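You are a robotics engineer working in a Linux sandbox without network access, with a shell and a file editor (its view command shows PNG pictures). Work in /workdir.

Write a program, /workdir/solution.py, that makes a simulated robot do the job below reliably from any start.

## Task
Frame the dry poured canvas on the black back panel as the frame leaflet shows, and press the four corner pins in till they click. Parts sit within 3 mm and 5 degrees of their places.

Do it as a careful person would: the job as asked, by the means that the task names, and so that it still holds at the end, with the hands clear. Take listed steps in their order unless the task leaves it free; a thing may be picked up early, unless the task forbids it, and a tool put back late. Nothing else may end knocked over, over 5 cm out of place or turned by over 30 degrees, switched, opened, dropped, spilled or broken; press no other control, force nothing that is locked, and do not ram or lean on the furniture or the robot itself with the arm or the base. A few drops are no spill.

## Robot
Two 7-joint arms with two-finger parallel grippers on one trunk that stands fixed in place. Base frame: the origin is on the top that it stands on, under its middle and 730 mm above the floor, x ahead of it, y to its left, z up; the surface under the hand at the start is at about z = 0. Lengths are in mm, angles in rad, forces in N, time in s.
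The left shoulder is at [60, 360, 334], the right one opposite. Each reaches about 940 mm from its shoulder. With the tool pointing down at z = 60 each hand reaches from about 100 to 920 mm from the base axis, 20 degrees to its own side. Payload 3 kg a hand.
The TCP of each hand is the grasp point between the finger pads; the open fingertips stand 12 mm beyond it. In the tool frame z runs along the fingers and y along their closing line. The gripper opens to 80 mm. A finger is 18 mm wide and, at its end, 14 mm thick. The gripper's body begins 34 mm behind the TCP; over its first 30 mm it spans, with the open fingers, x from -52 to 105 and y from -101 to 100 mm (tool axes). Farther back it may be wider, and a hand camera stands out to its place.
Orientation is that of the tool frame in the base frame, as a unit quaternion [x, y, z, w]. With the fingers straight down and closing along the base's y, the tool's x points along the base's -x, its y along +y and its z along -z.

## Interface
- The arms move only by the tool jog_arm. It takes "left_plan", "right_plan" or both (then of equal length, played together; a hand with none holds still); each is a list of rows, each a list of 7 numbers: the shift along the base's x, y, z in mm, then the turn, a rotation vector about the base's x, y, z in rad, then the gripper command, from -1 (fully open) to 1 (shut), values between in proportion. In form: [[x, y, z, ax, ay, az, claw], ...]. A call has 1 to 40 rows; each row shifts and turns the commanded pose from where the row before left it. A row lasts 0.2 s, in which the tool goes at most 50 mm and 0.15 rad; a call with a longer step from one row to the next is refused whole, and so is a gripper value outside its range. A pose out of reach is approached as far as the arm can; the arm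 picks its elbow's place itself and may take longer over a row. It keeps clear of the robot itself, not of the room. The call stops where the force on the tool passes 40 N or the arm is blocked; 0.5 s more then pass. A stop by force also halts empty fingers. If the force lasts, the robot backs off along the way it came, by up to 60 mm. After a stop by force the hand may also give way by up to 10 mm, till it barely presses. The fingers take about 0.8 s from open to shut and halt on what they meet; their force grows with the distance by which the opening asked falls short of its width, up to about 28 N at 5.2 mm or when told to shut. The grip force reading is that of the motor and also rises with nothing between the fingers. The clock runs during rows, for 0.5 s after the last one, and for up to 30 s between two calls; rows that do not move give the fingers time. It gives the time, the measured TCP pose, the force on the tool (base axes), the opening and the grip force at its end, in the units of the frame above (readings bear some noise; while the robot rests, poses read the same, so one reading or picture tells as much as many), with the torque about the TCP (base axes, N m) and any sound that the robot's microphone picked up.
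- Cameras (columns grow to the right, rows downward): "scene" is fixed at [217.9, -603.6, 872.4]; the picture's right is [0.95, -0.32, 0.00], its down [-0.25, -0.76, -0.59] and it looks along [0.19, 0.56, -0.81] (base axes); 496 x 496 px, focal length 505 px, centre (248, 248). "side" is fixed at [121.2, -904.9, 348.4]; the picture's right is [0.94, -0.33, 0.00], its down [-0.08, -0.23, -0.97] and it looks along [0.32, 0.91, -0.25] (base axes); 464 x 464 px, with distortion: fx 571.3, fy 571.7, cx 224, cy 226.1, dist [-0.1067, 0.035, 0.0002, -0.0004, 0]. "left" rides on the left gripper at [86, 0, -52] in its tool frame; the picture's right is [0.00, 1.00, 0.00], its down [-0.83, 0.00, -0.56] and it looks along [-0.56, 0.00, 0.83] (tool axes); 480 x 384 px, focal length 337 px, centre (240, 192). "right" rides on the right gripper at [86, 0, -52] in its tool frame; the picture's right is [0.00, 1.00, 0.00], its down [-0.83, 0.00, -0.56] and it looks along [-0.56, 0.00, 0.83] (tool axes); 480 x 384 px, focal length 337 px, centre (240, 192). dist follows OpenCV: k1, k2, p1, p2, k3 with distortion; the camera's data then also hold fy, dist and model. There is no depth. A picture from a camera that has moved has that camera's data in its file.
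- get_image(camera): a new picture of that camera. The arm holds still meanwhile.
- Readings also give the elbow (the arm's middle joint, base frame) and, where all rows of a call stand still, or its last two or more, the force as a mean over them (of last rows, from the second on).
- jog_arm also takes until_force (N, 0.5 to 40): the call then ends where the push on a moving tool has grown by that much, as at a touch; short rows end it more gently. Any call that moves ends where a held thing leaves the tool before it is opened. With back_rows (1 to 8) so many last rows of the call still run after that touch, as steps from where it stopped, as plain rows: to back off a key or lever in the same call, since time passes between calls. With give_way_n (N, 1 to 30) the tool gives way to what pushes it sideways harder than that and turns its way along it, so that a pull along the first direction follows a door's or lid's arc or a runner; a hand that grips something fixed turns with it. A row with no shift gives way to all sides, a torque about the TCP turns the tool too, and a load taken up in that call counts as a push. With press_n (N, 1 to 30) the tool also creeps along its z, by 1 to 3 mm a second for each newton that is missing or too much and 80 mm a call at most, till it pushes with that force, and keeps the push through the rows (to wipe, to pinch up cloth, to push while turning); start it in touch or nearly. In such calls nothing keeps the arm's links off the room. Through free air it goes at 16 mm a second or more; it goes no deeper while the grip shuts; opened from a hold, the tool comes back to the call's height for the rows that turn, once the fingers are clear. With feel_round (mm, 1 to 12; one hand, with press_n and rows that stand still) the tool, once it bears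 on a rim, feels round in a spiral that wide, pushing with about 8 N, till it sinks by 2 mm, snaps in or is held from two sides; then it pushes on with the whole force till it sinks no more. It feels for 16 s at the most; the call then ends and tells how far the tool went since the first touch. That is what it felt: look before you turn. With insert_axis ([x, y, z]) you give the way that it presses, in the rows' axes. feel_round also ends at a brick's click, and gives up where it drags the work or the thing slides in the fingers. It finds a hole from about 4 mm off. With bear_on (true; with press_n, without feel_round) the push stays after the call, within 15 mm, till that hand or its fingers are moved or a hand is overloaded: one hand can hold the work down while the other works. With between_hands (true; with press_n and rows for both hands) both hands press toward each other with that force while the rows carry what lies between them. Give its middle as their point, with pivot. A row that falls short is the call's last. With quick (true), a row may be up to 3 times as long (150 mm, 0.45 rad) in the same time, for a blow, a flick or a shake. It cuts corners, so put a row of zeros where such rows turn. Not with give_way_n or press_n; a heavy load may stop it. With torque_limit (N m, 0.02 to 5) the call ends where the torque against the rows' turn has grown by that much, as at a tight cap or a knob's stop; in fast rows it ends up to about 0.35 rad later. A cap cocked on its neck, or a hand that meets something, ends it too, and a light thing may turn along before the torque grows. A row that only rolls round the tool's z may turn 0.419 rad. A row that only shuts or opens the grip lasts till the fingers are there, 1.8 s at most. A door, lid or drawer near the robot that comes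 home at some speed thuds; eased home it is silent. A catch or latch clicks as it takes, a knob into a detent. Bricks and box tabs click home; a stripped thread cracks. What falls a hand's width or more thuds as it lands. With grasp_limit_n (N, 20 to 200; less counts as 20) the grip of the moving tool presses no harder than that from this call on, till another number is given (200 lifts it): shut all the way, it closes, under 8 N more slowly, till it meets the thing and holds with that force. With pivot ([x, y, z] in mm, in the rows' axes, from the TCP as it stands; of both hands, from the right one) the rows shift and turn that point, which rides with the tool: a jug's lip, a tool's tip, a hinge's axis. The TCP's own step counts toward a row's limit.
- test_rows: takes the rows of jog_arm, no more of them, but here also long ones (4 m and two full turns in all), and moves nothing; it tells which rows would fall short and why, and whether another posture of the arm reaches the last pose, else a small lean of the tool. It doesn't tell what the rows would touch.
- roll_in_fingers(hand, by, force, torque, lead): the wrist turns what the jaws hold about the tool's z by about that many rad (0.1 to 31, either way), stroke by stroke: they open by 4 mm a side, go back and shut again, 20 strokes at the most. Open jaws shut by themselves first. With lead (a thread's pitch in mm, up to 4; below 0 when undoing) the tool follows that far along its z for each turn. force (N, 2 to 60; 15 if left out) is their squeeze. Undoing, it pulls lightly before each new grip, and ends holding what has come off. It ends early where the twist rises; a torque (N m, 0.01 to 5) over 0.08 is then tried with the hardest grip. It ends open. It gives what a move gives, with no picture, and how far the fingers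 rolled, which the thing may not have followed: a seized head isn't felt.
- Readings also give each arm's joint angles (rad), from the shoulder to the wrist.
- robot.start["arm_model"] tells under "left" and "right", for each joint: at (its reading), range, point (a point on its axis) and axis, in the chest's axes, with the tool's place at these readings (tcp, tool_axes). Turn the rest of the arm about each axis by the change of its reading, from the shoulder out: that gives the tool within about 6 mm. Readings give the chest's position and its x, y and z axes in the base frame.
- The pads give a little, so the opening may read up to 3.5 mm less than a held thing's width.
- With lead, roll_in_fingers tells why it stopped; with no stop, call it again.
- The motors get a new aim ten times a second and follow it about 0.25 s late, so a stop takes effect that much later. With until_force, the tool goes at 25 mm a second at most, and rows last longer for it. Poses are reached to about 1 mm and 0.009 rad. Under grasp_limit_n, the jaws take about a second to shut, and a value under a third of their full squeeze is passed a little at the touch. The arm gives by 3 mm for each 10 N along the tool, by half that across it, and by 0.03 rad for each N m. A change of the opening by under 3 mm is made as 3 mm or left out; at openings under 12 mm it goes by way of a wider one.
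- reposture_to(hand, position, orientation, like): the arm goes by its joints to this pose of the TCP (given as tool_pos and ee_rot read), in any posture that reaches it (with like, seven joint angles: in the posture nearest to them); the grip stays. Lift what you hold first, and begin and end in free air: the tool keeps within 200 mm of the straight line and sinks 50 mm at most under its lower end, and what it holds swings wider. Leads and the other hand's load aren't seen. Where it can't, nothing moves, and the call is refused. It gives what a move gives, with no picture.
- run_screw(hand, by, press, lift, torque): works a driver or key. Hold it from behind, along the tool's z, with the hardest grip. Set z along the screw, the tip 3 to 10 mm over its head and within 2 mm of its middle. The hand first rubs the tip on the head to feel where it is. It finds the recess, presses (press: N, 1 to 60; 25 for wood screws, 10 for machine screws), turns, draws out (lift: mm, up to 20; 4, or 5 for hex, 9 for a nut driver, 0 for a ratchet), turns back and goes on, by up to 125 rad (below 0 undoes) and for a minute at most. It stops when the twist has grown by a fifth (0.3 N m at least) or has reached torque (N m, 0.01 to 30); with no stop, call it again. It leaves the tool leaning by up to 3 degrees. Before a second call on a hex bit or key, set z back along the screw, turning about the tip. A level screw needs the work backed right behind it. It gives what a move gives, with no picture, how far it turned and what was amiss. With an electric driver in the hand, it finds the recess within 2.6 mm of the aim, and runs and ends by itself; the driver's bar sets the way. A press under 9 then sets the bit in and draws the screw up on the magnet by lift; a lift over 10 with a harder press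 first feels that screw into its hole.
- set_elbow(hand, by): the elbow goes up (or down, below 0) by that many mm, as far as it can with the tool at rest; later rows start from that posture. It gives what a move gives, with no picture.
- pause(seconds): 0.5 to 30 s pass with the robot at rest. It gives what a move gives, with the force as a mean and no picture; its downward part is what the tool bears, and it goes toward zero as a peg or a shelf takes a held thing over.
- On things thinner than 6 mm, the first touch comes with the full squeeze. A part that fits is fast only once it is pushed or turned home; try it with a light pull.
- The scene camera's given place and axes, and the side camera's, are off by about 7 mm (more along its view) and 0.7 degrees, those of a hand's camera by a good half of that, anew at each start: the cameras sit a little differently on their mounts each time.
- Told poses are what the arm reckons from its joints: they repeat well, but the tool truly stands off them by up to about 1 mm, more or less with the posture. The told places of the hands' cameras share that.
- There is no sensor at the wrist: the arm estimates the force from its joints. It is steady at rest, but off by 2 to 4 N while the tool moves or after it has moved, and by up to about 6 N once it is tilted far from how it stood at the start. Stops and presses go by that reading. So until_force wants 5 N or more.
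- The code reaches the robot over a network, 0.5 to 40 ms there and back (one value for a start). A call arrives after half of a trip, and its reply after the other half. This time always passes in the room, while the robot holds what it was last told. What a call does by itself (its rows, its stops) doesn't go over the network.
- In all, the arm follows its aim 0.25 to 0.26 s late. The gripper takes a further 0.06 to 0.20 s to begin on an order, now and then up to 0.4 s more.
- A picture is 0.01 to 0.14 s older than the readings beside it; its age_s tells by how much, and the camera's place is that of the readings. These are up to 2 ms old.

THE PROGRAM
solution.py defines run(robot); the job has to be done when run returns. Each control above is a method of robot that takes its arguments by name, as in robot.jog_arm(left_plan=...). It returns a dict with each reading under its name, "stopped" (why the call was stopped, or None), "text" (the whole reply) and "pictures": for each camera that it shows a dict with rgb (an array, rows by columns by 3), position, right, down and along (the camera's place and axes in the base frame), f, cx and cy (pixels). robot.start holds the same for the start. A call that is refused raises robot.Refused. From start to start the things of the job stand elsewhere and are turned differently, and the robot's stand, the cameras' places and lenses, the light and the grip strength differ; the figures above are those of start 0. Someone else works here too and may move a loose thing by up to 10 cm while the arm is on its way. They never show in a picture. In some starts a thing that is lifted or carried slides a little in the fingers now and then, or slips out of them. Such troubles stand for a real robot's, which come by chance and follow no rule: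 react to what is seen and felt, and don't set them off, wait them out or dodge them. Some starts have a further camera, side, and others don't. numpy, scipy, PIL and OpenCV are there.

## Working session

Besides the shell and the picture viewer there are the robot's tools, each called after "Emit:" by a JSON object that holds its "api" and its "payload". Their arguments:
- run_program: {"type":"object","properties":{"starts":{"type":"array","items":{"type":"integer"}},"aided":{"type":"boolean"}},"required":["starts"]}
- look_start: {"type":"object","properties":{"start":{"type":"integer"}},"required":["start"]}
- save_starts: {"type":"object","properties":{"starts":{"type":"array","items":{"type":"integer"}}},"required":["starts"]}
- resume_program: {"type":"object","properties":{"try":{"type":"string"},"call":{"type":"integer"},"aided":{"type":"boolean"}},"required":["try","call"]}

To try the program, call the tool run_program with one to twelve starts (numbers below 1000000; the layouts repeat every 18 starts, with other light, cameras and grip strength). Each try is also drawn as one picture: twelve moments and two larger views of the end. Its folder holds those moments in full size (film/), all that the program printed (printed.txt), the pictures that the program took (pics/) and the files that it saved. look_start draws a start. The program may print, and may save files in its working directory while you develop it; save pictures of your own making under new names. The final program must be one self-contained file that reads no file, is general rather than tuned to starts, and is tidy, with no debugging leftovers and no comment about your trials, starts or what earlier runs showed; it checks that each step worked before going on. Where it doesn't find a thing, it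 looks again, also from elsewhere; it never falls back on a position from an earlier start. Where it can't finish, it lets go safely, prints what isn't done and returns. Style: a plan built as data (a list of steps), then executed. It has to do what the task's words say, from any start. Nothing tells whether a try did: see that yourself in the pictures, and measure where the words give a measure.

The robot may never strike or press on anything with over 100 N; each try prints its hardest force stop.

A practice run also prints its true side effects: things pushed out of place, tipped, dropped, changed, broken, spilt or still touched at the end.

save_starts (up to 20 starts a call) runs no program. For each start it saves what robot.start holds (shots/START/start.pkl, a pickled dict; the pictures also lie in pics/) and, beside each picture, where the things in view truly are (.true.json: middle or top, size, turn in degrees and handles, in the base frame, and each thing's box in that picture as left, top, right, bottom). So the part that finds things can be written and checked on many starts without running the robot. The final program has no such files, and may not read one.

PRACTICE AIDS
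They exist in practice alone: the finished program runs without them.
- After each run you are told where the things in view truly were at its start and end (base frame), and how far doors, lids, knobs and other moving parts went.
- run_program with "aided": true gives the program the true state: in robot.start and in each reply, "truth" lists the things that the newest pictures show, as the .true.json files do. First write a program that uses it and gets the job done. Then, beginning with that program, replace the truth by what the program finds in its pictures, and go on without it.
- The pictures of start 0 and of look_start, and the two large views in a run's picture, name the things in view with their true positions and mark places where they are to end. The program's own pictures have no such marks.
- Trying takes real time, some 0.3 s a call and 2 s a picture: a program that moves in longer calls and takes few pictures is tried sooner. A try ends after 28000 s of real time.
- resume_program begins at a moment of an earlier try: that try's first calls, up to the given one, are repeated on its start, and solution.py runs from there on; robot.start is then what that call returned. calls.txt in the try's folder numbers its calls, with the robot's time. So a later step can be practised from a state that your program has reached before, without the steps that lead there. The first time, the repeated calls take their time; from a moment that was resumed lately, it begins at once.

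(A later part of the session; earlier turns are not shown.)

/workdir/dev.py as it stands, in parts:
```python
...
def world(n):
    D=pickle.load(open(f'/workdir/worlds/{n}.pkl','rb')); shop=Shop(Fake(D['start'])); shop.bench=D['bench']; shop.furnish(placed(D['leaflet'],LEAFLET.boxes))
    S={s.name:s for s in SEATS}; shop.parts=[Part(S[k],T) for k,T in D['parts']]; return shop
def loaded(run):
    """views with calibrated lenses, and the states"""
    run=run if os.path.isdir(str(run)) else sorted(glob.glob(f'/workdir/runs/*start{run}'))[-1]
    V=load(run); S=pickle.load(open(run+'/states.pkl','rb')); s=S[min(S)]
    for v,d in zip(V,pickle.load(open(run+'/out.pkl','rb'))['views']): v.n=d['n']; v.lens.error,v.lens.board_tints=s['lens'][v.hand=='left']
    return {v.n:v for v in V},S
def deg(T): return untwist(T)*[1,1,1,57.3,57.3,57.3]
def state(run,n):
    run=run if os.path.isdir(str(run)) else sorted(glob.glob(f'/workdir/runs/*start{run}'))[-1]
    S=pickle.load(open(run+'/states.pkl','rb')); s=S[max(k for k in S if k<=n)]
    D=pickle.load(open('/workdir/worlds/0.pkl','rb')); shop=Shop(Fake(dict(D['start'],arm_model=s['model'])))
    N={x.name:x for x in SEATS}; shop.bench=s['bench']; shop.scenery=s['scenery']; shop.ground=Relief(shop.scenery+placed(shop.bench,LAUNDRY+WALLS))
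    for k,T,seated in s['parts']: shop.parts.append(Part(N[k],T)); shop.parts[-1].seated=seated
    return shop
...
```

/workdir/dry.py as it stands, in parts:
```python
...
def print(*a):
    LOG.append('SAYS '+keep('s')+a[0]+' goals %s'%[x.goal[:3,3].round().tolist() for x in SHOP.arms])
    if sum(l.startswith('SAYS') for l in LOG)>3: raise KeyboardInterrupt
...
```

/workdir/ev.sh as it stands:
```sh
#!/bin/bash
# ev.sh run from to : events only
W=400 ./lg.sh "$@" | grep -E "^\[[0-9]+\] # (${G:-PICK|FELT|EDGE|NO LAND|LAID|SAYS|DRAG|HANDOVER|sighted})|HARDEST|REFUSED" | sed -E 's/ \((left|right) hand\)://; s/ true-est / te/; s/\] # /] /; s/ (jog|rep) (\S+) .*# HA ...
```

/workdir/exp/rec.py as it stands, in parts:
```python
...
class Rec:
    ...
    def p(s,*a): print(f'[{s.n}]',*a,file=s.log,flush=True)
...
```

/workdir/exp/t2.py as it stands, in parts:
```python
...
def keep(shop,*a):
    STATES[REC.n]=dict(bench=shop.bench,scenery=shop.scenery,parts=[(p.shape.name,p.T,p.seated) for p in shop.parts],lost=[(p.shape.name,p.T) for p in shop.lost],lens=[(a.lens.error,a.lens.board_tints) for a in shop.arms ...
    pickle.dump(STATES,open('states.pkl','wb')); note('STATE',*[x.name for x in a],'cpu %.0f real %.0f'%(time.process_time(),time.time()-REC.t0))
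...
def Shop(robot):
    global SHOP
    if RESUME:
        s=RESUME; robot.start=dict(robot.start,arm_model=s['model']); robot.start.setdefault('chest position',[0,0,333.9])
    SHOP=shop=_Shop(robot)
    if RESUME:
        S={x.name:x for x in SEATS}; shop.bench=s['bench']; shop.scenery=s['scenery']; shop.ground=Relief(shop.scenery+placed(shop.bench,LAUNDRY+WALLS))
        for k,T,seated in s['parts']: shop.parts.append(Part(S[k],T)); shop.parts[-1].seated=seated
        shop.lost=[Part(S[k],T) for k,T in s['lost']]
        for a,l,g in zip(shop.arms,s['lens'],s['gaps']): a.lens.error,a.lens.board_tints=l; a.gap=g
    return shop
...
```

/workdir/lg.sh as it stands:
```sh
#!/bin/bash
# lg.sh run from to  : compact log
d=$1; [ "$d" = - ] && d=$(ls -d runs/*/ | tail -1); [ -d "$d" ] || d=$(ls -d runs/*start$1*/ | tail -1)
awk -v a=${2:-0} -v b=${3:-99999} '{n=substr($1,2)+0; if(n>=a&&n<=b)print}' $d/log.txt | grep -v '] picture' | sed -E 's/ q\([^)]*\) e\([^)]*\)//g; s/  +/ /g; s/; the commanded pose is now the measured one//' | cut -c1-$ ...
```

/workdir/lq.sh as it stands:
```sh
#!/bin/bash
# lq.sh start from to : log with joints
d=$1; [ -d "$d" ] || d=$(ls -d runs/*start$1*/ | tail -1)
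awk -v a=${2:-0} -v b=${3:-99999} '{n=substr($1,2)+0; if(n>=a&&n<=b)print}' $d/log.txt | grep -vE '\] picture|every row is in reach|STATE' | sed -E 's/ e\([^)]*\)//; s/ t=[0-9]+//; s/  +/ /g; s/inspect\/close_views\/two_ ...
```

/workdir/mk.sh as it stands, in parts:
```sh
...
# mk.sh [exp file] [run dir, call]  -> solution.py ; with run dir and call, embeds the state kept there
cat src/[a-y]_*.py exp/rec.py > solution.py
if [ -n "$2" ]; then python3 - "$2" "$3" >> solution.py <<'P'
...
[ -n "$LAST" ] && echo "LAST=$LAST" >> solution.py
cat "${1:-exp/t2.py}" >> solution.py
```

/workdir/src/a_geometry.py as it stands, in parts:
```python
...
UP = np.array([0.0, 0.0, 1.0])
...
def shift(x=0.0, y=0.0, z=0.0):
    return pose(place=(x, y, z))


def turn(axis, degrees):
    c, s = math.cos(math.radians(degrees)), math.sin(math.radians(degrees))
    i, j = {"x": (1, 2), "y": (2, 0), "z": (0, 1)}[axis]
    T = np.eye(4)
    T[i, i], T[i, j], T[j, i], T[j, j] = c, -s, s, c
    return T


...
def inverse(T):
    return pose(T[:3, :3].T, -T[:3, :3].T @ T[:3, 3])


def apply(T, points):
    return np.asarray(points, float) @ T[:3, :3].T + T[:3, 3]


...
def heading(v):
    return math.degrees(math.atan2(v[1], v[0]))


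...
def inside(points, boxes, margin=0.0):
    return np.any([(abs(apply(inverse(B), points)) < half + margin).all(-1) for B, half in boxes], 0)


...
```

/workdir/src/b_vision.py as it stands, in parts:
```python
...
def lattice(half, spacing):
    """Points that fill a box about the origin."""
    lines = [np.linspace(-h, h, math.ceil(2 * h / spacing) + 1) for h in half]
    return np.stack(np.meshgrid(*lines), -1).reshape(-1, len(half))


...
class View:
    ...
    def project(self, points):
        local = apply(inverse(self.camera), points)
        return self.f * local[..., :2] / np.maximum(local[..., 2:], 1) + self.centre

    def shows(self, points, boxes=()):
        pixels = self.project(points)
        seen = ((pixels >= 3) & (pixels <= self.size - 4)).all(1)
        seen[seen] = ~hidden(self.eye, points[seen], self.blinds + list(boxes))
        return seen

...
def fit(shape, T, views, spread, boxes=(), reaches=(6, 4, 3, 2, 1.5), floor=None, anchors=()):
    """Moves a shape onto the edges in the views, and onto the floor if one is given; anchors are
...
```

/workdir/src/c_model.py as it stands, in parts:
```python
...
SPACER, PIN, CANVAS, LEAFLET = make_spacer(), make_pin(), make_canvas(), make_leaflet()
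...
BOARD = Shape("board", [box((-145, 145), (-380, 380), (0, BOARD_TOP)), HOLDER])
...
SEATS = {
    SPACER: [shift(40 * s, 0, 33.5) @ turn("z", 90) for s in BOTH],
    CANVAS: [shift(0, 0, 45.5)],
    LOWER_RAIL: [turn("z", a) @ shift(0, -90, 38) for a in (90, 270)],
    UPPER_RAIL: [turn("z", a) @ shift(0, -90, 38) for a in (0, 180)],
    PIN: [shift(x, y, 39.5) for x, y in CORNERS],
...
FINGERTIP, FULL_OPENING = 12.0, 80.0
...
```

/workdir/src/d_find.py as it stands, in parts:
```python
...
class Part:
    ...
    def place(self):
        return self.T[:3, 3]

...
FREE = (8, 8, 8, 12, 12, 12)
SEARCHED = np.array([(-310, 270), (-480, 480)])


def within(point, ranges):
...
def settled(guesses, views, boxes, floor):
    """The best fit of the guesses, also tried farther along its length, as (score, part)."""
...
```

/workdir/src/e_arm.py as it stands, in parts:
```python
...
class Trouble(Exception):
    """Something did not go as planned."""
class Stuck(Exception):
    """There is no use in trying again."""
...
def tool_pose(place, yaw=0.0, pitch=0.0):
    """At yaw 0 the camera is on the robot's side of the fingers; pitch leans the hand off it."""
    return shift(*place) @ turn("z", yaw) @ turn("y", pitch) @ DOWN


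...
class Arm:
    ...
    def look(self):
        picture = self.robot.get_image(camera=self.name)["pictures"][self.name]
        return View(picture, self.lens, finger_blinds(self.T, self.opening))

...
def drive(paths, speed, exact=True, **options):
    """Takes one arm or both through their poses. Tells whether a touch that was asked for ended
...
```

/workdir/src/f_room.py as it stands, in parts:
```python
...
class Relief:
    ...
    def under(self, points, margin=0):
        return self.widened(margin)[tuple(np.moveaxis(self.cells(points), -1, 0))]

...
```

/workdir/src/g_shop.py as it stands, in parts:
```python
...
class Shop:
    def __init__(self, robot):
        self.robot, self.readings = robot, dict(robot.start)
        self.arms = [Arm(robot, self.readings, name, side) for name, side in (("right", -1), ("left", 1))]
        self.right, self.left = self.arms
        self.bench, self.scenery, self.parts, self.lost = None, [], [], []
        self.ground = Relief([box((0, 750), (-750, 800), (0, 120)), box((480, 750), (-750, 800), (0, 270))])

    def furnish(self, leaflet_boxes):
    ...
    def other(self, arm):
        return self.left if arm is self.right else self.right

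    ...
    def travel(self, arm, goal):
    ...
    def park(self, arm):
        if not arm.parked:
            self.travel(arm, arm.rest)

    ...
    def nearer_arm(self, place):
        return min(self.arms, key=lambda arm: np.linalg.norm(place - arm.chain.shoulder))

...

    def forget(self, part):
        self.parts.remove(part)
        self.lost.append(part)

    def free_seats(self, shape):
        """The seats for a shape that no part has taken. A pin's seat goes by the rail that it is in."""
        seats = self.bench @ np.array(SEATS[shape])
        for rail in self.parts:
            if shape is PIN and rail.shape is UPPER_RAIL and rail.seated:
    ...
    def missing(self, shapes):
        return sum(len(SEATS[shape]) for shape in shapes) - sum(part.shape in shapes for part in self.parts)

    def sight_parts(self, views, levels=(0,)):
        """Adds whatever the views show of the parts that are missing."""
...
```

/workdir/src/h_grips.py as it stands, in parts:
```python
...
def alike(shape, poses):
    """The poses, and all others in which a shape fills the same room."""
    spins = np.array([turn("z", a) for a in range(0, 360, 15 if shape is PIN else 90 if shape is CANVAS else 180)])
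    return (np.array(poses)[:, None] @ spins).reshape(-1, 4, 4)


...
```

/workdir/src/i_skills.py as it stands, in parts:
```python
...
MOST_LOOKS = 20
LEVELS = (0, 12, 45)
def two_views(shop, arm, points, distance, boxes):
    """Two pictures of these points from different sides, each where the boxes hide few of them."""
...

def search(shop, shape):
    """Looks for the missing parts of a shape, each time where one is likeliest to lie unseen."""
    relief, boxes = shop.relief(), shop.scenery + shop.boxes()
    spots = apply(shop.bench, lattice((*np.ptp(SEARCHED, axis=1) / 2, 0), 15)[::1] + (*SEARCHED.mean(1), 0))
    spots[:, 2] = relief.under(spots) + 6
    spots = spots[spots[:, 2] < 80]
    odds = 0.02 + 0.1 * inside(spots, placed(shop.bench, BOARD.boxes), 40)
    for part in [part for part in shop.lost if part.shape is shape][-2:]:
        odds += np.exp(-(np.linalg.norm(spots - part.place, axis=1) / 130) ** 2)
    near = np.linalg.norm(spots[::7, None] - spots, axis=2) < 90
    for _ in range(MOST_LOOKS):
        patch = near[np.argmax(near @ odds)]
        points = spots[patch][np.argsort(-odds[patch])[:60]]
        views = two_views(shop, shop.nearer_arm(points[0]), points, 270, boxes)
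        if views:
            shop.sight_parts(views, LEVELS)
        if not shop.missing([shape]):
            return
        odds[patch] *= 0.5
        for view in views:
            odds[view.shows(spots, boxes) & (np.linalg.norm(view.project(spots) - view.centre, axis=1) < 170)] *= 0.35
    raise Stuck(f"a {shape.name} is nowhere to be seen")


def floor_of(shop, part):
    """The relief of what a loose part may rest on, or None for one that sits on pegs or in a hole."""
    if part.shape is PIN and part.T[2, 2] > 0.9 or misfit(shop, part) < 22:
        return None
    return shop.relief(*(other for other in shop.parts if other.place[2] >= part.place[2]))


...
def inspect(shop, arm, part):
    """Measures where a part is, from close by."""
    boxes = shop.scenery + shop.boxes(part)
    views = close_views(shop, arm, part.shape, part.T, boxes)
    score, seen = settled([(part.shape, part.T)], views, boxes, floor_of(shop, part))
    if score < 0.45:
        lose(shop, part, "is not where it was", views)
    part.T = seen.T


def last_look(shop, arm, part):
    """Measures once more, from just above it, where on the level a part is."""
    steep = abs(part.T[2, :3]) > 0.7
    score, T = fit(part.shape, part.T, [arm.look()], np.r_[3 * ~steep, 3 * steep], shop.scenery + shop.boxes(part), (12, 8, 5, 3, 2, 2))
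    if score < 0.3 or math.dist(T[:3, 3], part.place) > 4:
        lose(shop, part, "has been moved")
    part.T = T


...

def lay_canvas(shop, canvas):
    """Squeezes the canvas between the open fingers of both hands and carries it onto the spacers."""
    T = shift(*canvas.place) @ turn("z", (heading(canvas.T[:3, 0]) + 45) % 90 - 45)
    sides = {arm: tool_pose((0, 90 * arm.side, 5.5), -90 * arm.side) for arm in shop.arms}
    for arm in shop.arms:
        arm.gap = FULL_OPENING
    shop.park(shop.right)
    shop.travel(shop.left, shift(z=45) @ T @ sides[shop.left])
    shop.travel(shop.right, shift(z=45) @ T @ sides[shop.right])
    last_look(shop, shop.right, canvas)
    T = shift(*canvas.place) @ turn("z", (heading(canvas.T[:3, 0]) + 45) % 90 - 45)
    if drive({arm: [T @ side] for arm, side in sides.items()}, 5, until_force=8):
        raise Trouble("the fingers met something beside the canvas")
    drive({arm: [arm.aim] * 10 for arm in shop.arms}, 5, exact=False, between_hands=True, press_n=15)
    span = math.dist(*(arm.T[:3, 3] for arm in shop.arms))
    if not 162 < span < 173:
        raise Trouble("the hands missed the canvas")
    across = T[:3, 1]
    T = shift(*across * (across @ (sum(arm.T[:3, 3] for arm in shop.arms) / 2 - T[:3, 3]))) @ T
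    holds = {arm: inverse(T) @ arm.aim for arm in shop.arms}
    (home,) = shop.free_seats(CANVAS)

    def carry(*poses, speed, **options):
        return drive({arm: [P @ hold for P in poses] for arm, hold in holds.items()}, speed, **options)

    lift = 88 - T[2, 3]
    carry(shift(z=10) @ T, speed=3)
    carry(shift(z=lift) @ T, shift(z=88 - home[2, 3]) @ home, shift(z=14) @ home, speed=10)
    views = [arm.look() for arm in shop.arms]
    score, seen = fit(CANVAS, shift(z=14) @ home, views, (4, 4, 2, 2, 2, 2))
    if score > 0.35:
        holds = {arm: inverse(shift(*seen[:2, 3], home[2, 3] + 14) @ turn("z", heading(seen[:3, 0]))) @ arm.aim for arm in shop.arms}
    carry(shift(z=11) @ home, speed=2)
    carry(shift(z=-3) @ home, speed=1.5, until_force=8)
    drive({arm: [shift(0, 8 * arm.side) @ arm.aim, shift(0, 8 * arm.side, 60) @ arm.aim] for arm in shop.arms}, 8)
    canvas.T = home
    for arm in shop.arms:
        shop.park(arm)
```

```bash
cd /workdir && for r in 189 193 196 187; do echo == $r; G='.' W=190 ./ev.sh $r | grep -E 'canvas' | grep -v STATE | head -24; done; W=250 ./lq.sh 193 | grep -n lay_canvas | head -20
```

```text
== 189
[77] sighted canvas 0.80 [ 60.3 -280. 50.2] up 1.00 level 0
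[187] inspect canvas 0.72 [-0.1 -0.3 0. 0.2 -0.4 0. ] te[ 0.2 -0.6 0.8] tilt 0 at [ 60.2 -280.2 50.2] misfit 286.9
[200] last_look canvas 0.54 [ 0.5 1.3 0. -0. 0. -0.8] te[-0.3 -1.9 0.8] tilt 0
[206] lay_canvas canvas 0.37 [ 0. 0.6 -0.6 0.5 -0.7 0.5] te[ 1.1 -1.5 0.1] tilt 0
[228] inspect canvas 0.55 [ 1.2 -0.7 5.4 -0.4 3.4 -0.4] te[ 0.9 -1.2 -0.9] tilt 5 at [ 1.2 -0.7 50.9] misfit 10.5
[241] last_look canvas 0.29 [ 1.1 -0.5 -0. 0. 0. -0.8] te[-0.2 -0.7 -0.8] tilt 5
[241] SAYS Trying again: a canvas has been moved.
[260] sighted canvas 0.50 [ 8. -2.3 54.5] up 1.00 level 0
[260] sighted canvas 0.50 [ 8. -2.3 54.5] up 1.00 level 12
[260] sighted canvas 0.50 [ 8. -2.3 54.5] up 1.00 level 45
[304] sighted canvas 0.36 [ -20.5 -445.7 63.2] up 0.96 level 0
[304] sighted canvas 0.36 [ -20.5 -445.7 63.2] up 0.96 level 12
[304] sighted canvas 0.36 [ -20.5 -445.7 63.2] up 0.96 level 45
[319] sighted canvas 0.60 [-0.5 -0.9 55. ] up 1.00 level 0
[329] inspect canvas 0.57 [ 3. 1.4 -1.9 0.3 2.3 0.2] te[-0.4 -2.4 -3.1] tilt 5 at [ 2.5 0.5 53.1] misfit 12.4
[337] last_look canvas 0.26 [ 0.1 -1.5 -0. 0. 0. -0.2] te[-0.5 -0.9 -3.1] tilt 5
[337] SAYS Trying again: a canvas has been moved.
[356] sighted canvas 0.53 [ 0.5 -2.1 52.9] up 1.00 level 0
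[356] sighted canvas 0.53 [ 0.5 -2.1 52.9] up 1.00 level 12
[356] sighted canvas 0.53 [ 0.5 -2.1 52.9] up 1.00 level 45
[376] sighted canvas 0.37 [-19.2 -4.7 59.1] up 1.00 level 0
[376] sighted canvas 0.37 [-19.2 -4.7 59.1] up 1.00 level 12
[376] sighted canvas 0.37 [-19.2 -4.7 59.1] up 1.00 level 45
[390] sighted canvas 0.45 [ 7.9 -73.2 59.5] up 1.00 level 0
== 193
[77] sighted canvas 0.84 [ 59.8 -280. 50.5] up 1.00 level 0
[186] inspect canvas 0.75 [ 0.4 0.3 -0.4 -0.2 0. 0. ] te[ 0.3 -0.1 0.9] tilt 0 at [ 60.2 -279.8 50.1] misfit 286.3
[199] last_look canvas 0.60 [-0.1 0.5 0. 0. 0. -0.5] te[ 0.4 -0.6 0.9] tilt 0
[205] lay_canvas canvas 0.45 [ 0. -7.5 -1.1 -3.8 0.5 -0.5] te[0.5 7.7 0.6] tilt 0
[226] inspect canvas 0.40 [-0.4 -1.9 4.9 1.7 -0.5 0. ] te[0.9 9. 0.6] tilt 4 at [-0.4 -1.9 50.4] misfit 8.0
[226] sighted canvas 0.49 [ 0.1 -1.5 53.8] up 1.00 level 0
[226] sighted canvas 0.49 [ 0.1 -1.5 53.8] up 1.00 level 12
[226] sighted canvas 0.49 [ 0.1 -1.5 53.8] up 1.00 level 45
[226] SAYS Trying again: a canvas is not where it was.
[237] sighted canvas 0.52 [ 0.4 4. 53.1] up 1.00 level 0
[237] sighted canvas 0.52 [ 0.4 4. 53.1] up 1.00 level 12
[237] sighted canvas 0.52 [ 0.4 4. 53.1] up 1.00 level 45
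[248] sighted canvas 0.75 [ 6.6 2.4 57.3] up 1.00 level 0
[258] inspect canvas 0.83 [ 4.5 6.5 -5.7 1.4 1.5 1.5] te[ 0.3 0.4 -0.3] tilt 4 at [ 0.2 6.7 51.3] misfit 13.8
[271] last_look canvas 0.52 [-0.4 -0.7 -0. 0. -0. 0.6] te[-0.3 0.9 -0.3] tilt 4
[277] lay_canvas canvas 0.23 [-0. 0.7 1.5 -0.4 -0.1 -0.9] te[-0.5 -0.6 -3. ] tilt 4
[298] inspect canvas 0.78 [-1.7 0.2 0.6 -0.4 -0.5 -0. ] te[ 1.2 -0.1 -0.1] tilt 0 at [-1.7 0.2 46.1] misfit 2.5
[869] SAYS The canvas is framed.
== 196
[77] sighted canvas 0.84 [ 59.2 -279.8 50.3] up 1.00 level 0
[179] inspect canvas 0.73 [-0. -0.8 -0.1 0.1 -0.3 0.1] te[-1.2 -0. 0.8] tilt 0 at [ 59.2 -280.6 50.2] misfit 287.2
[192] last_look canvas 0.61 [ 0. 1.5 0. -0. 0. -0.8] te[-1.2 -1.5 0.8] tilt 0
[198] lay_canvas canvas 0.46 [-0. -4.4 -0.4 -1.1 -0.2 0.3] te[-2.9 3. -0.1] tilt 0
[220] inspect canvas 0.77 [-1.6 2.2 0.4 0.5 -0.9 0.2] te[-1.2 -0.6 0.1] tilt 0 at [-1.6 2.2 45.9] misfit 4.0
[233] last_look canvas 0.50 [ 0.6 0.6 -0. -0. 0. -1.1] te[-1.8 -1.3 0. ] tilt 0
[239] lay_canvas canvas 0.35 [ 0. 5.7 -1. 3.1 -0.5 0.4] te[-1.9 -5.1 -0.5] tilt 0
[261] inspect canvas 0.66 [-1.2 -3.9 5.3 3.2 -1.4 0.5] te[-0.7 -1.5 0.2] tilt 4 at [-1.2 -3.9 50.8] misfit 12.1
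[274] last_look canvas 0.38 [ 0.4 -0.1 -0. -0. 0. -0.1] te[-1.1 -1.4 0.2] tilt 4
[280] lay_canvas canvas 0.33 [ 0. -1.8 -0.4 -0.9 -0.5 -0.2] te[-1.9 1.4 -1.1] tilt 4
[301] inspect canvas 0.76 [-0.8 0.5 0.9 -0. -0.2 0.3] te[-1.1 -0.8 -0.4] tilt 0 at [-0.8 0.5 46.4] misfit 1.9
== 187
[77] sighted canvas 0.79 [ 59. -280.2 50.3] up 1.00 level 0
[180] inspect canvas 0.73 [ 0.3 0.1 -0. -0.8 0.3 0.1] te[-0.4 0.1 0.7] tilt 0 at [ 59.3 -280.2 50.3] misfit 286.7
[192] last_look canvas 0.47 [-0.6 -0.2 -0. 0. 0. 0.2] te[0.2 0.2 0.7] tilt 0
[198] lay_canvas canvas 0.33 [-0. 0.7 0.2 0.4 0.1 0.4] te[-1.7 -2.5 -1.7] tilt 0
[220] inspect canvas 0.79 [-0.6 -2.5 1.1 0.3 -0.2 0.6] te[ 0.8 0.7 -0.6] tilt 0 at [-0.6 -2.5 46.6] misfit 3.9
[233] last_look canvas 0.44 [ 0.6 0.3 -0. 0. 0. -0.3] te[ 0.2 0.4 -0.6] tilt 0
[239] lay_canvas canvas 0.35 [ 0. 7.9 0.3 3.4 -0.1 0.4] te[-0.7 -9.7 -2.8] tilt 0
[261] inspect canvas 0.85 [-1.6 -1.1 0.4 -0.2 -0.2 0.5] te[ 0.8 -0.7 0.1] tilt 0 at [-1.6 -1.1 45.9] misfit 2.8
167:[187] jog lay_canvas/park R1 p(424.2 -348.6 159.1) F(1.4 0.9 0.8) w80.2 q(-0.0 -0.2 -0.0 2.8 0.4 0.6 -2.1) 
168:[188] rep lay_canvas/park/swing R0 p(521.8 -353.8 367.4) F(1.0 1.0 -0.2) w80.2 q(-0.1 -0.3 0.0 2.3 0.2 1.2 -1.1) 
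169:[189] rep lay_canvas/park/swing R0 p(479.6 -400.3 600.2) F(0.7 -0.1 1.1) w80.2 q(-0.1 -0.3 0.0 1.7 0.0 1.7 -0.1) 
170:[190] jog lay_canvas/park R1 p(480.7 -399.9 600.2) F(-0.4 -0.9 0.7) w80.2 q(-0.1 -0.3 0.0 1.7 0.0 1.7 -0.1) 
171:[191] jog lay_canvas L1 p(480.0 400.3 599.4) F(-2.4 0.0 0.9) w79.8 q(-0.1 -0.3 -0.0 1.7 -0.0 1.7 -0.1) 
172:[192] rep lay_canvas/swing L0 p(601.3 94.4 377.5) F(-1.6 -0.3 -0.6) w79.8 q(0.4 0.1 0.0 1.8 -0.0 1.2 -0.3) 
173:[193] rep lay_canvas/swing L0 p(413.1 -191.8 100.8) F(-2.5 -0.3 -0.2) w79.8 q(1.0 0.6 0.0 1.8 -0.0 0.7 -0.6) 
174:[194] jog lay_canvas L1 p(412.6 -192.1 100.6) F(-2.6 -0.6 -0.2) w79.8 q(1.0 0.6 0.0 1.8 -0.0 0.7 -0.6) 
175:[195] jog lay_canvas R1 p(480.6 -399.7 600.0) F(0.0 1.1 0.6) w80.2 q(-0.1 -0.3 0.0 1.7 0.0 1.7 -0.1) 
176:[196] rep lay_canvas/swing R0 p(542.5 -392.1 334.2) F(0.8 1.4 0.1) w80.2 q(-0.0 -0.2 -0.1 2.3 -0.0 1.1 -0.8) 
177:[197] rep lay_canvas/swing R0 p(412.6 -371.6 100.1) F(1.5 0.2 0.5) w80.2 q(0.1 -0.0 -0.1 2.9 -0.0 0.3 -1.6) 
178:[198] jog lay_canvas R1 p(412.6 -372.6 101.4) F(1.1 -0.2 0.5) w80.2 q(0.1 -0.0 -0.1 2.9 -0.0 0.3 -1.6) 
180:[200] jog lay_canvas {'until_force': 8} L10 p(413.4 -191.0 55.3) F(-2.3 -0.5 2.4) w79.8 q(1.0 0.7 0.0 1.8 -0.0 0.6 -0.6) R10 p(411.1 -371.5 55.6) F(0.7 -0.4 1.6) w80.2 q(-0.0 0.2 0.0 2.8 0.0 0.1 -1.6) e(192 -365 633) 
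181:[201] jog lay_canvas {'press_n': 15} L10 p(414.6 -196.5 54.8) F(-3.8 14.4 5.2) w79.8 q(1.0 0.7 0.0 1.7 -0.0 0.7 -0.6) R10 p(411.5 -364.3 56.4) F(1.0 -14.9 1.7) w80.2 q(-0.0 0.2 0.0 2.8 -0.0 0.1 -1.6) e(191 -362 633) 
182:[202] jog lay_canvas/carry L4 p(414.9 -196.3 62.8) F(-1.8 14.7 2.3) w79.8 q(1.0 0.7 0.0 1.8 -0.0 0.7 -0.6) R4 p(411.4 -364.3 65.6) F(-0.3 -14.6 -1.7) w80.2 q(-0.0 0.1 0.0 2.9 -0.0 0.2 -1.6) e(179 -362 638) 
183:[203] jog lay_canvas/carry L35 p(352.6 81.4 62.8) F(-1.4 13.4 0.2) w79.8 q(0.7 0.2 0.0 2.7 -0.0 0.2 -0.8) R35 p(352.3 -86.3 63.7) F(-1.9 -14.9 3.2) w80.2 q(0.4 0.2 0.3 2.7 -0.2 0.3 -0.7) e(184 -280 625) 
184:[205] # lay_canvas canvas 0.45 [ 0. -7.5 -1.1 -3.8 0.5 -0.5] te[0.5 7.7 0.6] tilt 0
185:[206] jog lay_canvas/carry L5 p(351.5 89.2 60.5) F(0.0 14.4 -0.9) w79.8 q(0.7 0.2 0.0 2.7 -0.0 0.2 -0.8) R5 p(353.1 -78.7 61.0) F(-2.4 -16.9 0.7) w80.2 q(0.4 0.2 0.3 2.7 -0.2 0.3 -0.7) e(189 -276 622) 
186:[207] jog lay_canvas/carry {'until_force': 8} L10 p(351.8 89.4 58.7) F(-1.1 0.9 -0.9) w79.8 q(0.7 0.2 0.0 2.7 -0.0 0.2 -0.8) R10 p(353.1 -78.8 59.8) F(-0.4 -0.3 0.2) w80.2 q(0.4 0.2 0.3 2.7 -0.2 0.3 -0.6) e(190 -276 622) stopped in row 3: TOUCH
187:[208] jog lay_canvas L10 p(352.5 97.4 119.0) F(-1.4 -0.6 1.1) w79.8 q(0.7 0.0 0.0 2.7 0.0 0.4 -0.8) R10 p(352.8 -86.5 119.8) F(-0.7 1.3 -1.4) w80.2 q(0.3 0.0 0.4 2.7 -0.0 0.4 -0.8) e(126 -302 649) 
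```

View /workdir/start0/pics/000_left.png

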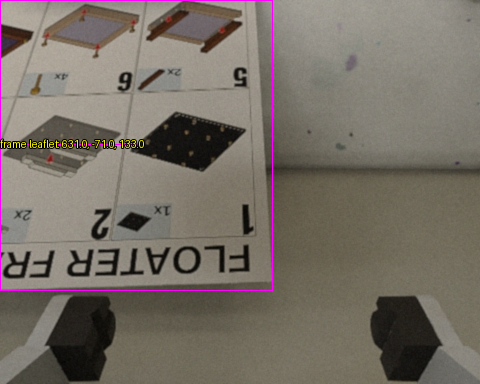

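```bash
cd /workdir && W=260 ./lq.sh 187 186 212 | cut -c1-230; W=260 ./lq.sh 187 303 313 | cut -c1-200; python3 - <<'E'
exec(open('/workdir/dev.py').read())
for L in range(18):
    s=world(L); c=[p for p in s.parts if p.shape is CANVAS]; print(L,s.bench[:2,3].round(),apply(inverse(s.bench),c[0].place).round() if c else None,end=' | ')
a=s.right; print(a.chain.low,a.chain.high); print(a.chain.points); print(a.chain.axes.round(2),a.chain.at)
E
```

```text
[186] rep lay_canvas/swing L0 p(362.7 -141.2 101.7) F(0.6 -0.9 0.0) w80.1 q(1.0 0.5 -0.0 2.1 0.0 0.6 -0.5) 
[187] jog lay_canvas L1 p(362.6 -143.3 100.5) F(0.7 -0.6 0.1) w80.1 q(1.0 0.5 -0.0 2.1 0.0 0.6 -0.5) 
[188] jog lay_canvas R1 p(480.2 -399.8 599.9) F(0.4 -0.2 0.1) w79.8 q(-0.1 -0.3 0.0 1.7 0.0 1.7 -0.1) 
[189] rep lay_canvas/swing R0 p(505.4 -356.8 378.3) F(1.3 0.0 0.4) w79.8 q(0.0 -0.3 -0.0 2.3 -0.0 1.2 -0.8) 
[190] rep lay_canvas/swing R0 p(404.1 -322.5 180.7) F(-0.4 0.0 1.5) w79.8 q(0.1 -0.3 -0.0 2.9 -0.0 0.6 -1.5) 
[191] jog lay_canvas R3 p(364.5 -321.4 101.2) F(-0.9 -0.5 0.3) w79.8 q(0.1 -0.1 0.0 3.0 -0.0 0.3 -1.4) 
[192] # last_look canvas 0.47 [-0.6 -0.2 -0. 0. 0. 0.2] te[0.2 0.2 0.7] tilt 0
[193] jog lay_canvas {'until_force': 8} L10 p(361.9 -142.8 54.7) F(0.4 -1.7 0.8) w80.1 q(1.0 0.6 0.0 2.1 0.0 0.5 -0.5) R10 p(363.8 -321.6 56.1) F(-0.8 0.0 1.3) w79.8 q(0.1 0.1 -0.0 3.0 0.0 0.1 -1.5) e(170 -346 641) 
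[194] jog lay_canvas {'press_n': 15} L10 p(362.3 -147.9 55.0) F(-1.4 12.2 4.8) w80.1 q(1.0 0.6 0.0 2.0 0.0 0.5 -0.5) R10 p(364.3 -315.7 56.5) F(0.0 -16.4 1.8) w79.5 q(0.1 0.1 -0.0 3.0 -0.0 0.1 -1.4) e(170 -344 641) 
[195] jog lay_canvas/carry L4 p(362.2 -147.5 63.4) F(-0.2 13.5 1.1) w80.1 q(1.0 0.6 0.0 2.0 -0.0 0.5 -0.5) R4 p(364.4 -315.6 65.9) F(-0.7 -14.3 -2.2) w79.5 q(0.1 0.0 -0.0 3.0 -0.0 0.1 -1.4) e(155 -346 646) 
[196] jog lay_canvas/carry L35 p(299.7 129.8 63.1) F(0.5 11.7 1.3) w80.1 q(0.8 0.1 -0.0 2.9 -0.0 0.1 -0.8) R35 p(302.2 -37.6 63.6) F(-0.9 -11.8 0.5) w79.8 q(0.6 0.2 0.3 2.7 -0.2 0.3 -0.5) e(172 -260 624) 
[198] # lay_canvas canvas 0.33 [-0. 0.7 0.2 0.4 0.1 0.4] te[-1.7 -2.5 -1.7] tilt 0
[199] jog lay_canvas/carry L2 p(300.3 129.7 60.1) F(-0.5 13.1 0.8) w80.1 q(0.8 0.1 -0.0 2.9 -0.0 0.1 -0.8) R2 p(302.2 -38.1 60.9) F(-0.2 -13.0 1.8) w79.8 q(0.6 0.2 0.3 2.7 -0.3 0.3 -0.5) e(174 -259 623) 
[200] jog lay_canvas/carry {'until_force': 8} L10 p(300.8 130.0 58.2) F(-0.1 2.6 1.1) w80.1 q(0.8 0.1 -0.0 2.9 -0.0 0.1 -0.8) R10 p(303.2 -37.7 58.3) F(-1.3 0.1 0.0) w79.8 q(0.6 0.2 0.3 2.7 -0.3 0.2 -0.4) e(176 -257 621) stopped i
[201] jog lay_canvas L10 p(300.7 138.0 118.1) F(-0.5 -0.6 -1.1) w80.1 q(0.8 -0.2 -0.1 3.0 -0.0 0.3 -0.8) R10 p(303.6 -46.1 118.4) F(-0.1 0.9 0.2) w79.8 q(0.5 0.0 0.4 2.7 -0.0 0.4 -0.7) e(115 -293 649) 
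[202] jog lay_canvas/park R1 p(302.7 -45.6 118.7) F(-0.1 -1.4 0.4) w79.8 q(0.5 0.0 0.4 2.7 -0.0 0.4 -0.7) 
[203] rep lay_canvas/park/swing R0 p(507.8 -156.5 324.0) F(-0.2 -1.1 -0.4) w79.8 q(0.2 -0.2 0.2 2.3 -0.0 1.0 -0.4) 
[204] rep lay_canvas/park/swing R0 p(479.9 -399.8 600.4) F(0.7 -0.2 0.6) w79.8 q(-0.1 -0.4 -0.0 1.7 0.0 1.7 -0.1) 
[205] jog lay_canvas/park R1 p(480.0 -400.0 598.9) F(-0.1 -0.1 0.9) w79.8 q(-0.1 -0.3 -0.0 1.7 -0.0 1.7 -0.1) 
[206] jog lay_canvas/park L1 p(300.7 137.8 118.4) F(-1.0 -0.4 -0.6) w80.1 q(0.8 -0.2 -0.1 3.0 -0.0 0.3 -0.8) 
[207] rep lay_canvas/park/swing L0 p(499.4 216.2 332.5) F(1.3 -1.0 -0.3) w80.1 q(0.3 -0.3 -0.0 2.3 -0.0 1.1 -0.4) 
[208] rep lay_canvas/park/swing L0 p(480.0 399.9 600.2) F(1.5 -1.5 0.0) w80.1 q(-0.1 -0.3 0.0 1.7 -0.0 1.7 -0.1) 
[209] jog lay_canvas/park L1 p(480.0 399.9 600.1) F(1.5 -0.9 0.7) w80.1 q(-0.1 -0.3 0.0 1.7 0.0 1.7 -0.1) 
[211] jog insp R1 p(479.9 -400.2 599.0) F(-0.6 -0.1 0.3) w79.8 q(-0.1 -0.3 -0.0 1.7 -0.0 1.7 -0.1) 
[212] rep insp/swing R0 p(505.9 -132.5 393.0) F(0.3 -0.7 -0.5) w79.8 q(0.4 -0.2 0.0 2.1 0.1 1.2 0.4) 
[303] jog free_pins/free_one/lay_down R2 p(194.0 -74.5 96.4) F(-1.1 -1.4 -1.1) w7.8 q(0.9 -0.1 0.2 2.9 -0.7 0.4 -0.4) 
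[304] rep free_pins/free_one/lay_down/swing R0 p(316.1 132.8 117.4) F(-0.4 -0.8 -0.9) w7.8 q(1.0 0.4 0.1 2.2 -0.4 0.6 -0.4) 
[305] rep free_pins/free_one/lay_down/swing R0 p(410.1 298.1 104.8) F(-1.6 -0.8 0.4) w7.8 q(1.1 0.8 0.0 1.4 -0.1 0.8 -0.4) 
[306] jog free_pins/free_one/lay_down R4 p(410.9 297.0 55.0) F(-0.5 -0.4 0.7) w7.8 q(1.1 0.9 0.0 1.4 -0.1 0.7 -0.4) 
[307] # look_at_load pin 0.64 [ 0.1 -0.3 -0.5 -0.2 0.2 0. ] te[ 1.5 0.6 -0.3] tilt 84
[308] jog free_pins/free_one/lay_down R3 p(410.8 297.9 41.6) F(-1.3 -0.7 0.1) w7.8 q(1.1 1.0 0.0 1.4 -0.1 0.7 -0.4) 
[309] jog free_pins/free_one/lay_down/touch {'until_force': 6} R4 p(410.7 298.1 35.4) F(-1.6 -0.6 3.0) w7.8 q(1.1 1.0 0.0 1.4 -0.1 0.7 -0.4) 
[310] jog free_pins/free_one/lay_down/let_go/set_gap R3 p(411.0 298.3 35.2) F(-0.5 0.6 2.9) w15.6 q(1.1 1.0 0.0 1.4 -0.1 0.7 -0.4) 
[311] jog free_pins/free_one/lay_down/let_go R4 p(410.6 297.5 61.3) F(0.0 -0.7 -1.1) w15.6 q(1.1 0.9 0.0 1.4 -0.1 0.7 -0.4) 
[311] # LAID [ 89.8 250.4 17.7]
[311] # SAYS Trying again: the right arm has no clear way.
[312] jog recover/set_gap R3 p(410.6 297.5 61.1) F(0.1 -0.7 -1.2) w22.8 q(1.1 0.9 0.0 1.4 -0.1 0.7 -0.4) 
[313] jog recover R3 p(410.6 297.2 80.6) F(-0.4 0.4 -0.6) w22.8 q(1.1 0.9 0.0 1.4 -0.1 0.7 -0.4) 
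[313] # SAYS Trying again: the right arm has no clear way.
0 [352. -52.] [  58. -280.   50.] | 1 [353. -52.] [  60. -281.   51.] | 2 [303.  97.] [  60. -280.   50.] | 3 [353. -53.] [  61. -280.   50.] | 4 [353. -52.] [  61. -280.   50.] | 5 [353. -51.] [  61. -280.   50.] | 6 [303.  -2.] [  59. -280.   51.] | 7 [303.  48.] [  60. -280.   50.] | 8 [353.  48.] [  58. -280.   51.] | 9 [353.  49.] [  59. -280.   50.] | 10 [303.  98.] [  61. -280.   50.] | 11 [303.  -2.] [  60. -280.   50.] | 12 [353.  98.] [  61. -281.   51.] | 13 [352.  -2.] [  60. -280.   50.] | 14 [353.  48.] [  61. -280.   51.] | 15 [353. -52.] [  59. -280.   51.] | 16 [354.  48.] [  61. -280.   50.] | 17 [304. -52.] [  59. -280.   50.] | [-2.8 -1.6 -2.8  0.2 -2.8 -0.5 -3.6] [2.8 1.6 2.8 2.9 2.8 3.  2. ]
[[  59.8 -360.   334. ]
 [  59.8 -360.   334. ]
 [ -26.2 -360.2  638.1]
 [  52.9 -354.5  660.5]
 [ 411.6 -333.2  501.8]
 [ 411.6 -333.2  501.8]
 [ 499.5 -328.4  394.8]]
[[ 0.   0.   1. ]
 [-0.   1.   0. ]
 [-0.3 -0.   1. ]
 [-0.1  1.  -0. ]
 [ 0.8  0.  -0.6]
 [-0.1  1.   0. ]
 [ 0.   0.  -1. ]] [ 0.  -0.3  0.1  2.5  0.   0.9  0.1]
```

```bash
cd /workdir && python3 - <<'E'
p='src/i_skills.py'; s=open(p).read()
a=s.index('def lay_canvas')
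s=s[:a]+'''def lay_canvas(shop, canvas):
    """Squeezes the canvas between the open fingers of both hands and carries it onto the spacers.
    Its far side goes down first and is drawn against its spacer, so that the near side clears the other."""
    holds = {arm: tool_pose((0, 90 * arm.side, 5.5), -90 * arm.side) for arm in (shop.left, shop.right)}

    def facing():
        return max(alike(CANVAS, [canvas.T]), key=lambda T: T[0, 0])

    def carry(*poses, speed, **options):
        return drive({arm: [T @ hold for T in poses] for arm, hold in holds.items()}, speed, **options)

    def between_hands():
        return np.mean([(arm.T @ inverse(hold))[:3, 3] for arm, hold in holds.items()], 0)

    shop.park(shop.right)
    for arm, hold in holds.items():
        arm.gap = FULL_OPENING
        shop.travel(arm, shift(40, 0, 110) @ facing() @ hold)
    last_look(shop, canvas, *holds)
    T = facing()
    carry(shift(z=30) @ T, speed=12)
    if carry(T, speed=5, until_force=8):
        raise Trouble("the fingers met something beside the canvas")
    drive({arm: [arm.aim] * 10 for arm in holds}, 5, exact=False, between_hands=True, press_n=15)
    if not 162 < math.dist(*(arm.T[:3, 3] for arm in holds)) < 173:
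        raise Trouble("the hands missed the canvas")
    T = T @ shift(y=apply(inverse(T), between_hands())[1])
    holds = {arm: inverse(T) @ arm.aim for arm in holds}
    (seat_pose,) = shop.free_seats(CANVAS)
    carry(shift(z=10) @ T, speed=3)
    carry(shift(15, 0, 88 - T[2, 3]) @ T, shift(z=88 - seat_pose[2, 3]) @ seat_pose, shift(z=18) @ seat_pose, speed=10)
    home = shift(*seat_pose[:3, 3] + 18 * UP - between_hands()) @ seat_pose
    dipped = turn("y", 4)
    carry(*(home @ shift(x, 0, z) @ dipped for x, z in ((4, 15), (4, 7.5), (-2, 7.5))), home @ shift(-2, 0, 4.5),
          home @ shift(z=4), speed=1.5)
    carry(shift(z=-3) @ home, speed=1.5, until_force=8)
    drive({arm: [shift(0, 8 * arm.side) @ arm.aim, shift(0, 8 * arm.side, 25) @ arm.aim, shift(50, 8 * arm.side, 80) @ arm.aim]
           for arm in holds}, 8)
    canvas.T = seat_pose
    for arm in shop.arms:
        shop.park(arm)
'''
s=s.replace('''def last_look(shop, arm, part):
    """Measures once more, from just above it, where on the level a part is."""
    steep = abs(part.T[2, :3]) > 0.7
    score, T = fit(part.shape, part.T, [arm.look()], np.r_[3 * ~steep, 3 * steep], shop.scenery + shop.boxes(part), (12, 8, 5, 3, 2, 2))
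''','''def last_look(shop, part, *arms):
    """Measures once more, from just above it, where on the level a part is."""
    steep, views = abs(part.T[2, :3]) > 0.7, [arm.look() for arm in arms]
    score, T = fit(part.shape, part.T, views, np.r_[3 * ~steep, 3 * steep], shop.scenery + shop.boxes(part), (12, 8, 5, 3, 2, 2))
''')
s=s.replace('last_look(shop, arm, part)','last_look(shop, part, arm)')
s=s.replace('''    score, seen = settled([(part.shape, part.T)], views, boxes, floor_of(shop, part))
''','''    guesses = [part.T]
    if part.shape is CANVAS:
        level = shift(*part.place[:2], SEATS[CANVAS][0][2, 3] + 5) @ turn("z", heading(part.T[:3, 0]))
        guesses += [level @ turn("z", a) @ shift(5) @ turn("y", 4.5) @ turn("z", -a) for a in (0, 90, 180, 270)]
    score, seen = settled([(part.shape, T) for T in guesses], views, boxes, floor_of(shop, part))
''')
open(p,'w').write(s)
E
cat > /tmp/c1.py <<'E'
exec(open('/workdir/dev.py').read())
for run,n in ((189,228),(189,329),(193,226),(193,258),(196,261),(196,220),(187,220)):
    V,S=loaded(run); shop=state(run,n); ns=sorted(k for k in V if k<=n)[-2:]; views=[V[k] for k in ns]
    part=[p for p in shop.parts if p.shape is CANVAS]
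    part=part[0] if part else Part(CANVAS,shop.free_seats(CANVAS)[0])
    boxes=shop.scenery+shop.boxes(part); tr=[t for t in views[-1].truth if 'poured' in t['name']][0]
    out=[]
    for more in (0,1):
        guesses=[part.T]
        if more:
            level = shift(*part.place[:2], SEATS[CANVAS][0][2, 3] + 5) @ turn("z", heading(part.T[:3, 0]))
            guesses += [level @ turn("z", a) @ shift(-5) @ turn("y", 4.5) @ turn("z", -a) for a in (0, 90, 180, 270)]
        sc,seen=settled([(CANVAS,T) for T in guesses],views,boxes,None)
        out.append('%.2f %s te%s'%(sc,deg(inverse(shop.free_seats(CANVAS)[0])@seen.T),tr['centre']-seen.place))
    print(run,n,tr['tilt'],*out)
E
python3 /tmp/c1.py
```

```text
189 228 5 0.55 [ 1.2 -0.7  5.4 -0.4  3.4 -0.4] te[ 0.9 -1.2 -0.9] 0.55 [ 1.2 -0.7  5.4 -0.4  3.4 -0.4] te[ 0.9 -1.2 -0.9]
189 329 5 0.63 [ 3.1  0.7  6.4 -0.1  4.3 -0.1] te[-1.  -2.7 -1.9] 0.64 [ 2.6 -0.2  7.5  0.1  3.2 -0.5] te[-0.5 -1.8 -3. ]
193 226 4 0.40 [-0.4 -1.9  4.9  1.7 -0.5  0. ] te[0.9 9.  0.6] 0.48 [-0.4 -6.3  7.4 -5.1 -0.6  0.6] te[ 0.9 13.4 -1.9]
193 258 4 0.46 [ 0.2  3.   6.  -4.   0.7  0.5] te[ 0.3  4.2 -0.5] 0.85 [ 0.2  6.5  5.7 -4.2  0.6  0.7] te[ 0.3  0.6 -0.2]
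196 261 4 0.66 [-1.2 -3.9  5.3  3.2 -1.4  0.5] te[-0.7 -1.5  0.2] 0.66 [-1.2 -3.9  5.3  3.2 -1.4  0.5] te[-0.7 -1.5  0.2]
196 220 0 0.77 [-1.6  2.2  0.4  0.5 -0.9  0.2] te[-1.2 -0.6  0.1] 0.77 [-1.6  2.2  0.4  0.5 -0.9  0.2] te[-1.2 -0.6  0.1]
187 220 0 0.79 [-0.6 -2.5  1.1  0.3 -0.2  0.6] te[ 0.8  0.7 -0.6] 0.79 [-0.6 -2.5  1.1  0.3 -0.2  0.6] te[ 0.8  0.7 -0.6]
```

```bash
cd /workdir && python3 - <<'E'
p='src/i_skills.py'; s=open(p).read()
s=s.replace('''    dipped = turn("y", 4)
    carry(*(home @ shift(x, 0, z) @ dipped for x, z in ((4, 15), (4, 7.5), (-2, 7.5))), home @ shift(-2, 0, 4.5),
          home @ shift(z=4), speed=1.5)
''','''    way_in = [(4, 16, 5), (4, 8, 5), (-2, 8, 5), (-2, 4.5, 0), (0, 4, 0)]
    carry(*(home @ shift(x, 0, z) @ turn("y", dip) for x, z, dip in way_in), speed=1.5)
''')
a=s.index('def search('); b=s.index('def floor_of')
s=s[:a]+'''def search(shop, shape):
    """Looks for the missing parts of a shape, each time where one is likeliest to lie unseen."""
    relief, boxes, odds = shop.relief(), shop.scenery + shop.boxes(), shop.odds[shape]
    spots = apply(shop.bench, SPOTS)
    spots[:, 2] = relief.under(spots) + 6
    odds[spots[:, 2] > 80] = 0
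    near = np.linalg.norm(spots[::7, None] - spots, axis=2) < 90
    for _ in range(MOST_LOOKS):
        patch = near[np.argmax(near @ odds)]
        points = spots[patch][np.argsort(-odds[patch])[:60]]
        odds[patch] *= 0.5
        views = two_views(shop, shop.nearer_arm(points[0]), points, 270, boxes)
        for view in views:
            odds[view.shows(spots, boxes) & (np.linalg.norm(view.project(spots) - view.centre, axis=1) < 170)] *= 0.35
        if views:
            shop.sight_parts(views, LEVELS)
        if not shop.missing([shape]):
            return
    raise Stuck(f"a {shape.name} is nowhere to be seen")


'''+s[b:]
open(p,'w').write(s)
p='src/g_shop.py'; s=open(p).read()
s=s.replace('''        self.bench, self.scenery, self.parts, self.lost = None, [], [], []
''','''        self.bench, self.scenery, self.parts, self.lost = None, [], [], []
        self.odds = {shape: 0.02 + 0.1 * inside(SPOTS, BOARD.boxes, 40) for shape in SEATS}
''')
s=s.replace('''    def forget(self, part):
        self.parts.remove(part)
        self.lost.append(part)
''','''    def forget(self, part):
        """Gives a part up as lost. It is likely to be near, unless others were lost at that place."""
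        doubts = sum(math.dist(part.place, place) < 30 for place in self.lost)
        away = np.linalg.norm(apply(self.bench, SPOTS)[:, :2] - part.place[:2], axis=1)
        self.odds[part.shape] += 0.3 ** doubts * np.exp(-(away / 130) ** 2)
        self.parts.remove(part)
        self.lost.append(part.place)
''')
open(p,'w').write(s)
p='src/d_find.py'; s=open(p).read()
s=s.replace('''SEARCHED = np.array([(-310, 270), (-480, 480)])
''','''SEARCHED = np.array([(-310, 270), (-480, 480)])
SPOTS = lattice((*np.ptp(SEARCHED, axis=1) / 2, 0), 15) + (*SEARCHED.mean(1), 0)
''')
open(p,'w').write(s)
p='exp/rec.py'
p='exp/t2.py'; s=open(p).read()
s=s.replace("lost=[(p.shape.name,p.T) for p in shop.lost],","lost=list(shop.lost),odds={k.name:v.astype(np.float16) for k,v in shop.odds.items()},")
s=s.replace("shop.lost=[Part(S[k],T) for k,T in s['lost']]","shop.lost=[p for p in s['lost'] if isinstance(p,np.ndarray)]; shop.odds.update({S[k]:v.astype(float) for k,v in s.get('odds',{}).items()})")
open(p,'w').write(s)
E
rm -f v/a.png; python3 /tmp/top.py 1 15 5 4; cat /tmp/top.py | head -30
```

```text
exec(open('/workdir/dev.py').read())
def top(shop,lab):
    r=shop.relief(); h=r.heights
    g=(np.clip(h,0,130)/130)**0.6*200+30
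    im=np.dstack([g]*3).astype(np.uint8)
    for p in shop.parts:
        m=Relief(p.boxes).heights>0
        im[m]={'pin':(255,220,0),'spacer':(255,255,255),'canvas':(200,60,200),'lower rail':(150,70,20),'upper rail':(200,110,40)}[p.shape.name]
    im=np.ascontiguousarray(im[60:720,200:1250])   # x -40..620, y -550..500
    for a in shop.arms:
        c=a.chain.shoulder[:2]-Relief.CORNER-(60,200); cv2.circle(im,(int(c[1]),int(c[0])),105,(255,0,0),1)
    im=np.ascontiguousarray(im[::-1,::-1]); cv2.putText(im,lab,(10,40),0,1.3,(0,255,255),2)
    return cv2.resize(im,None,fx=0.62,fy=0.62,interpolation=cv2.INTER_AREA)
sheet([top(world(int(n)),'L'+n) for n in sys.argv[1:]],'/workdir/v/a.png',3)
```

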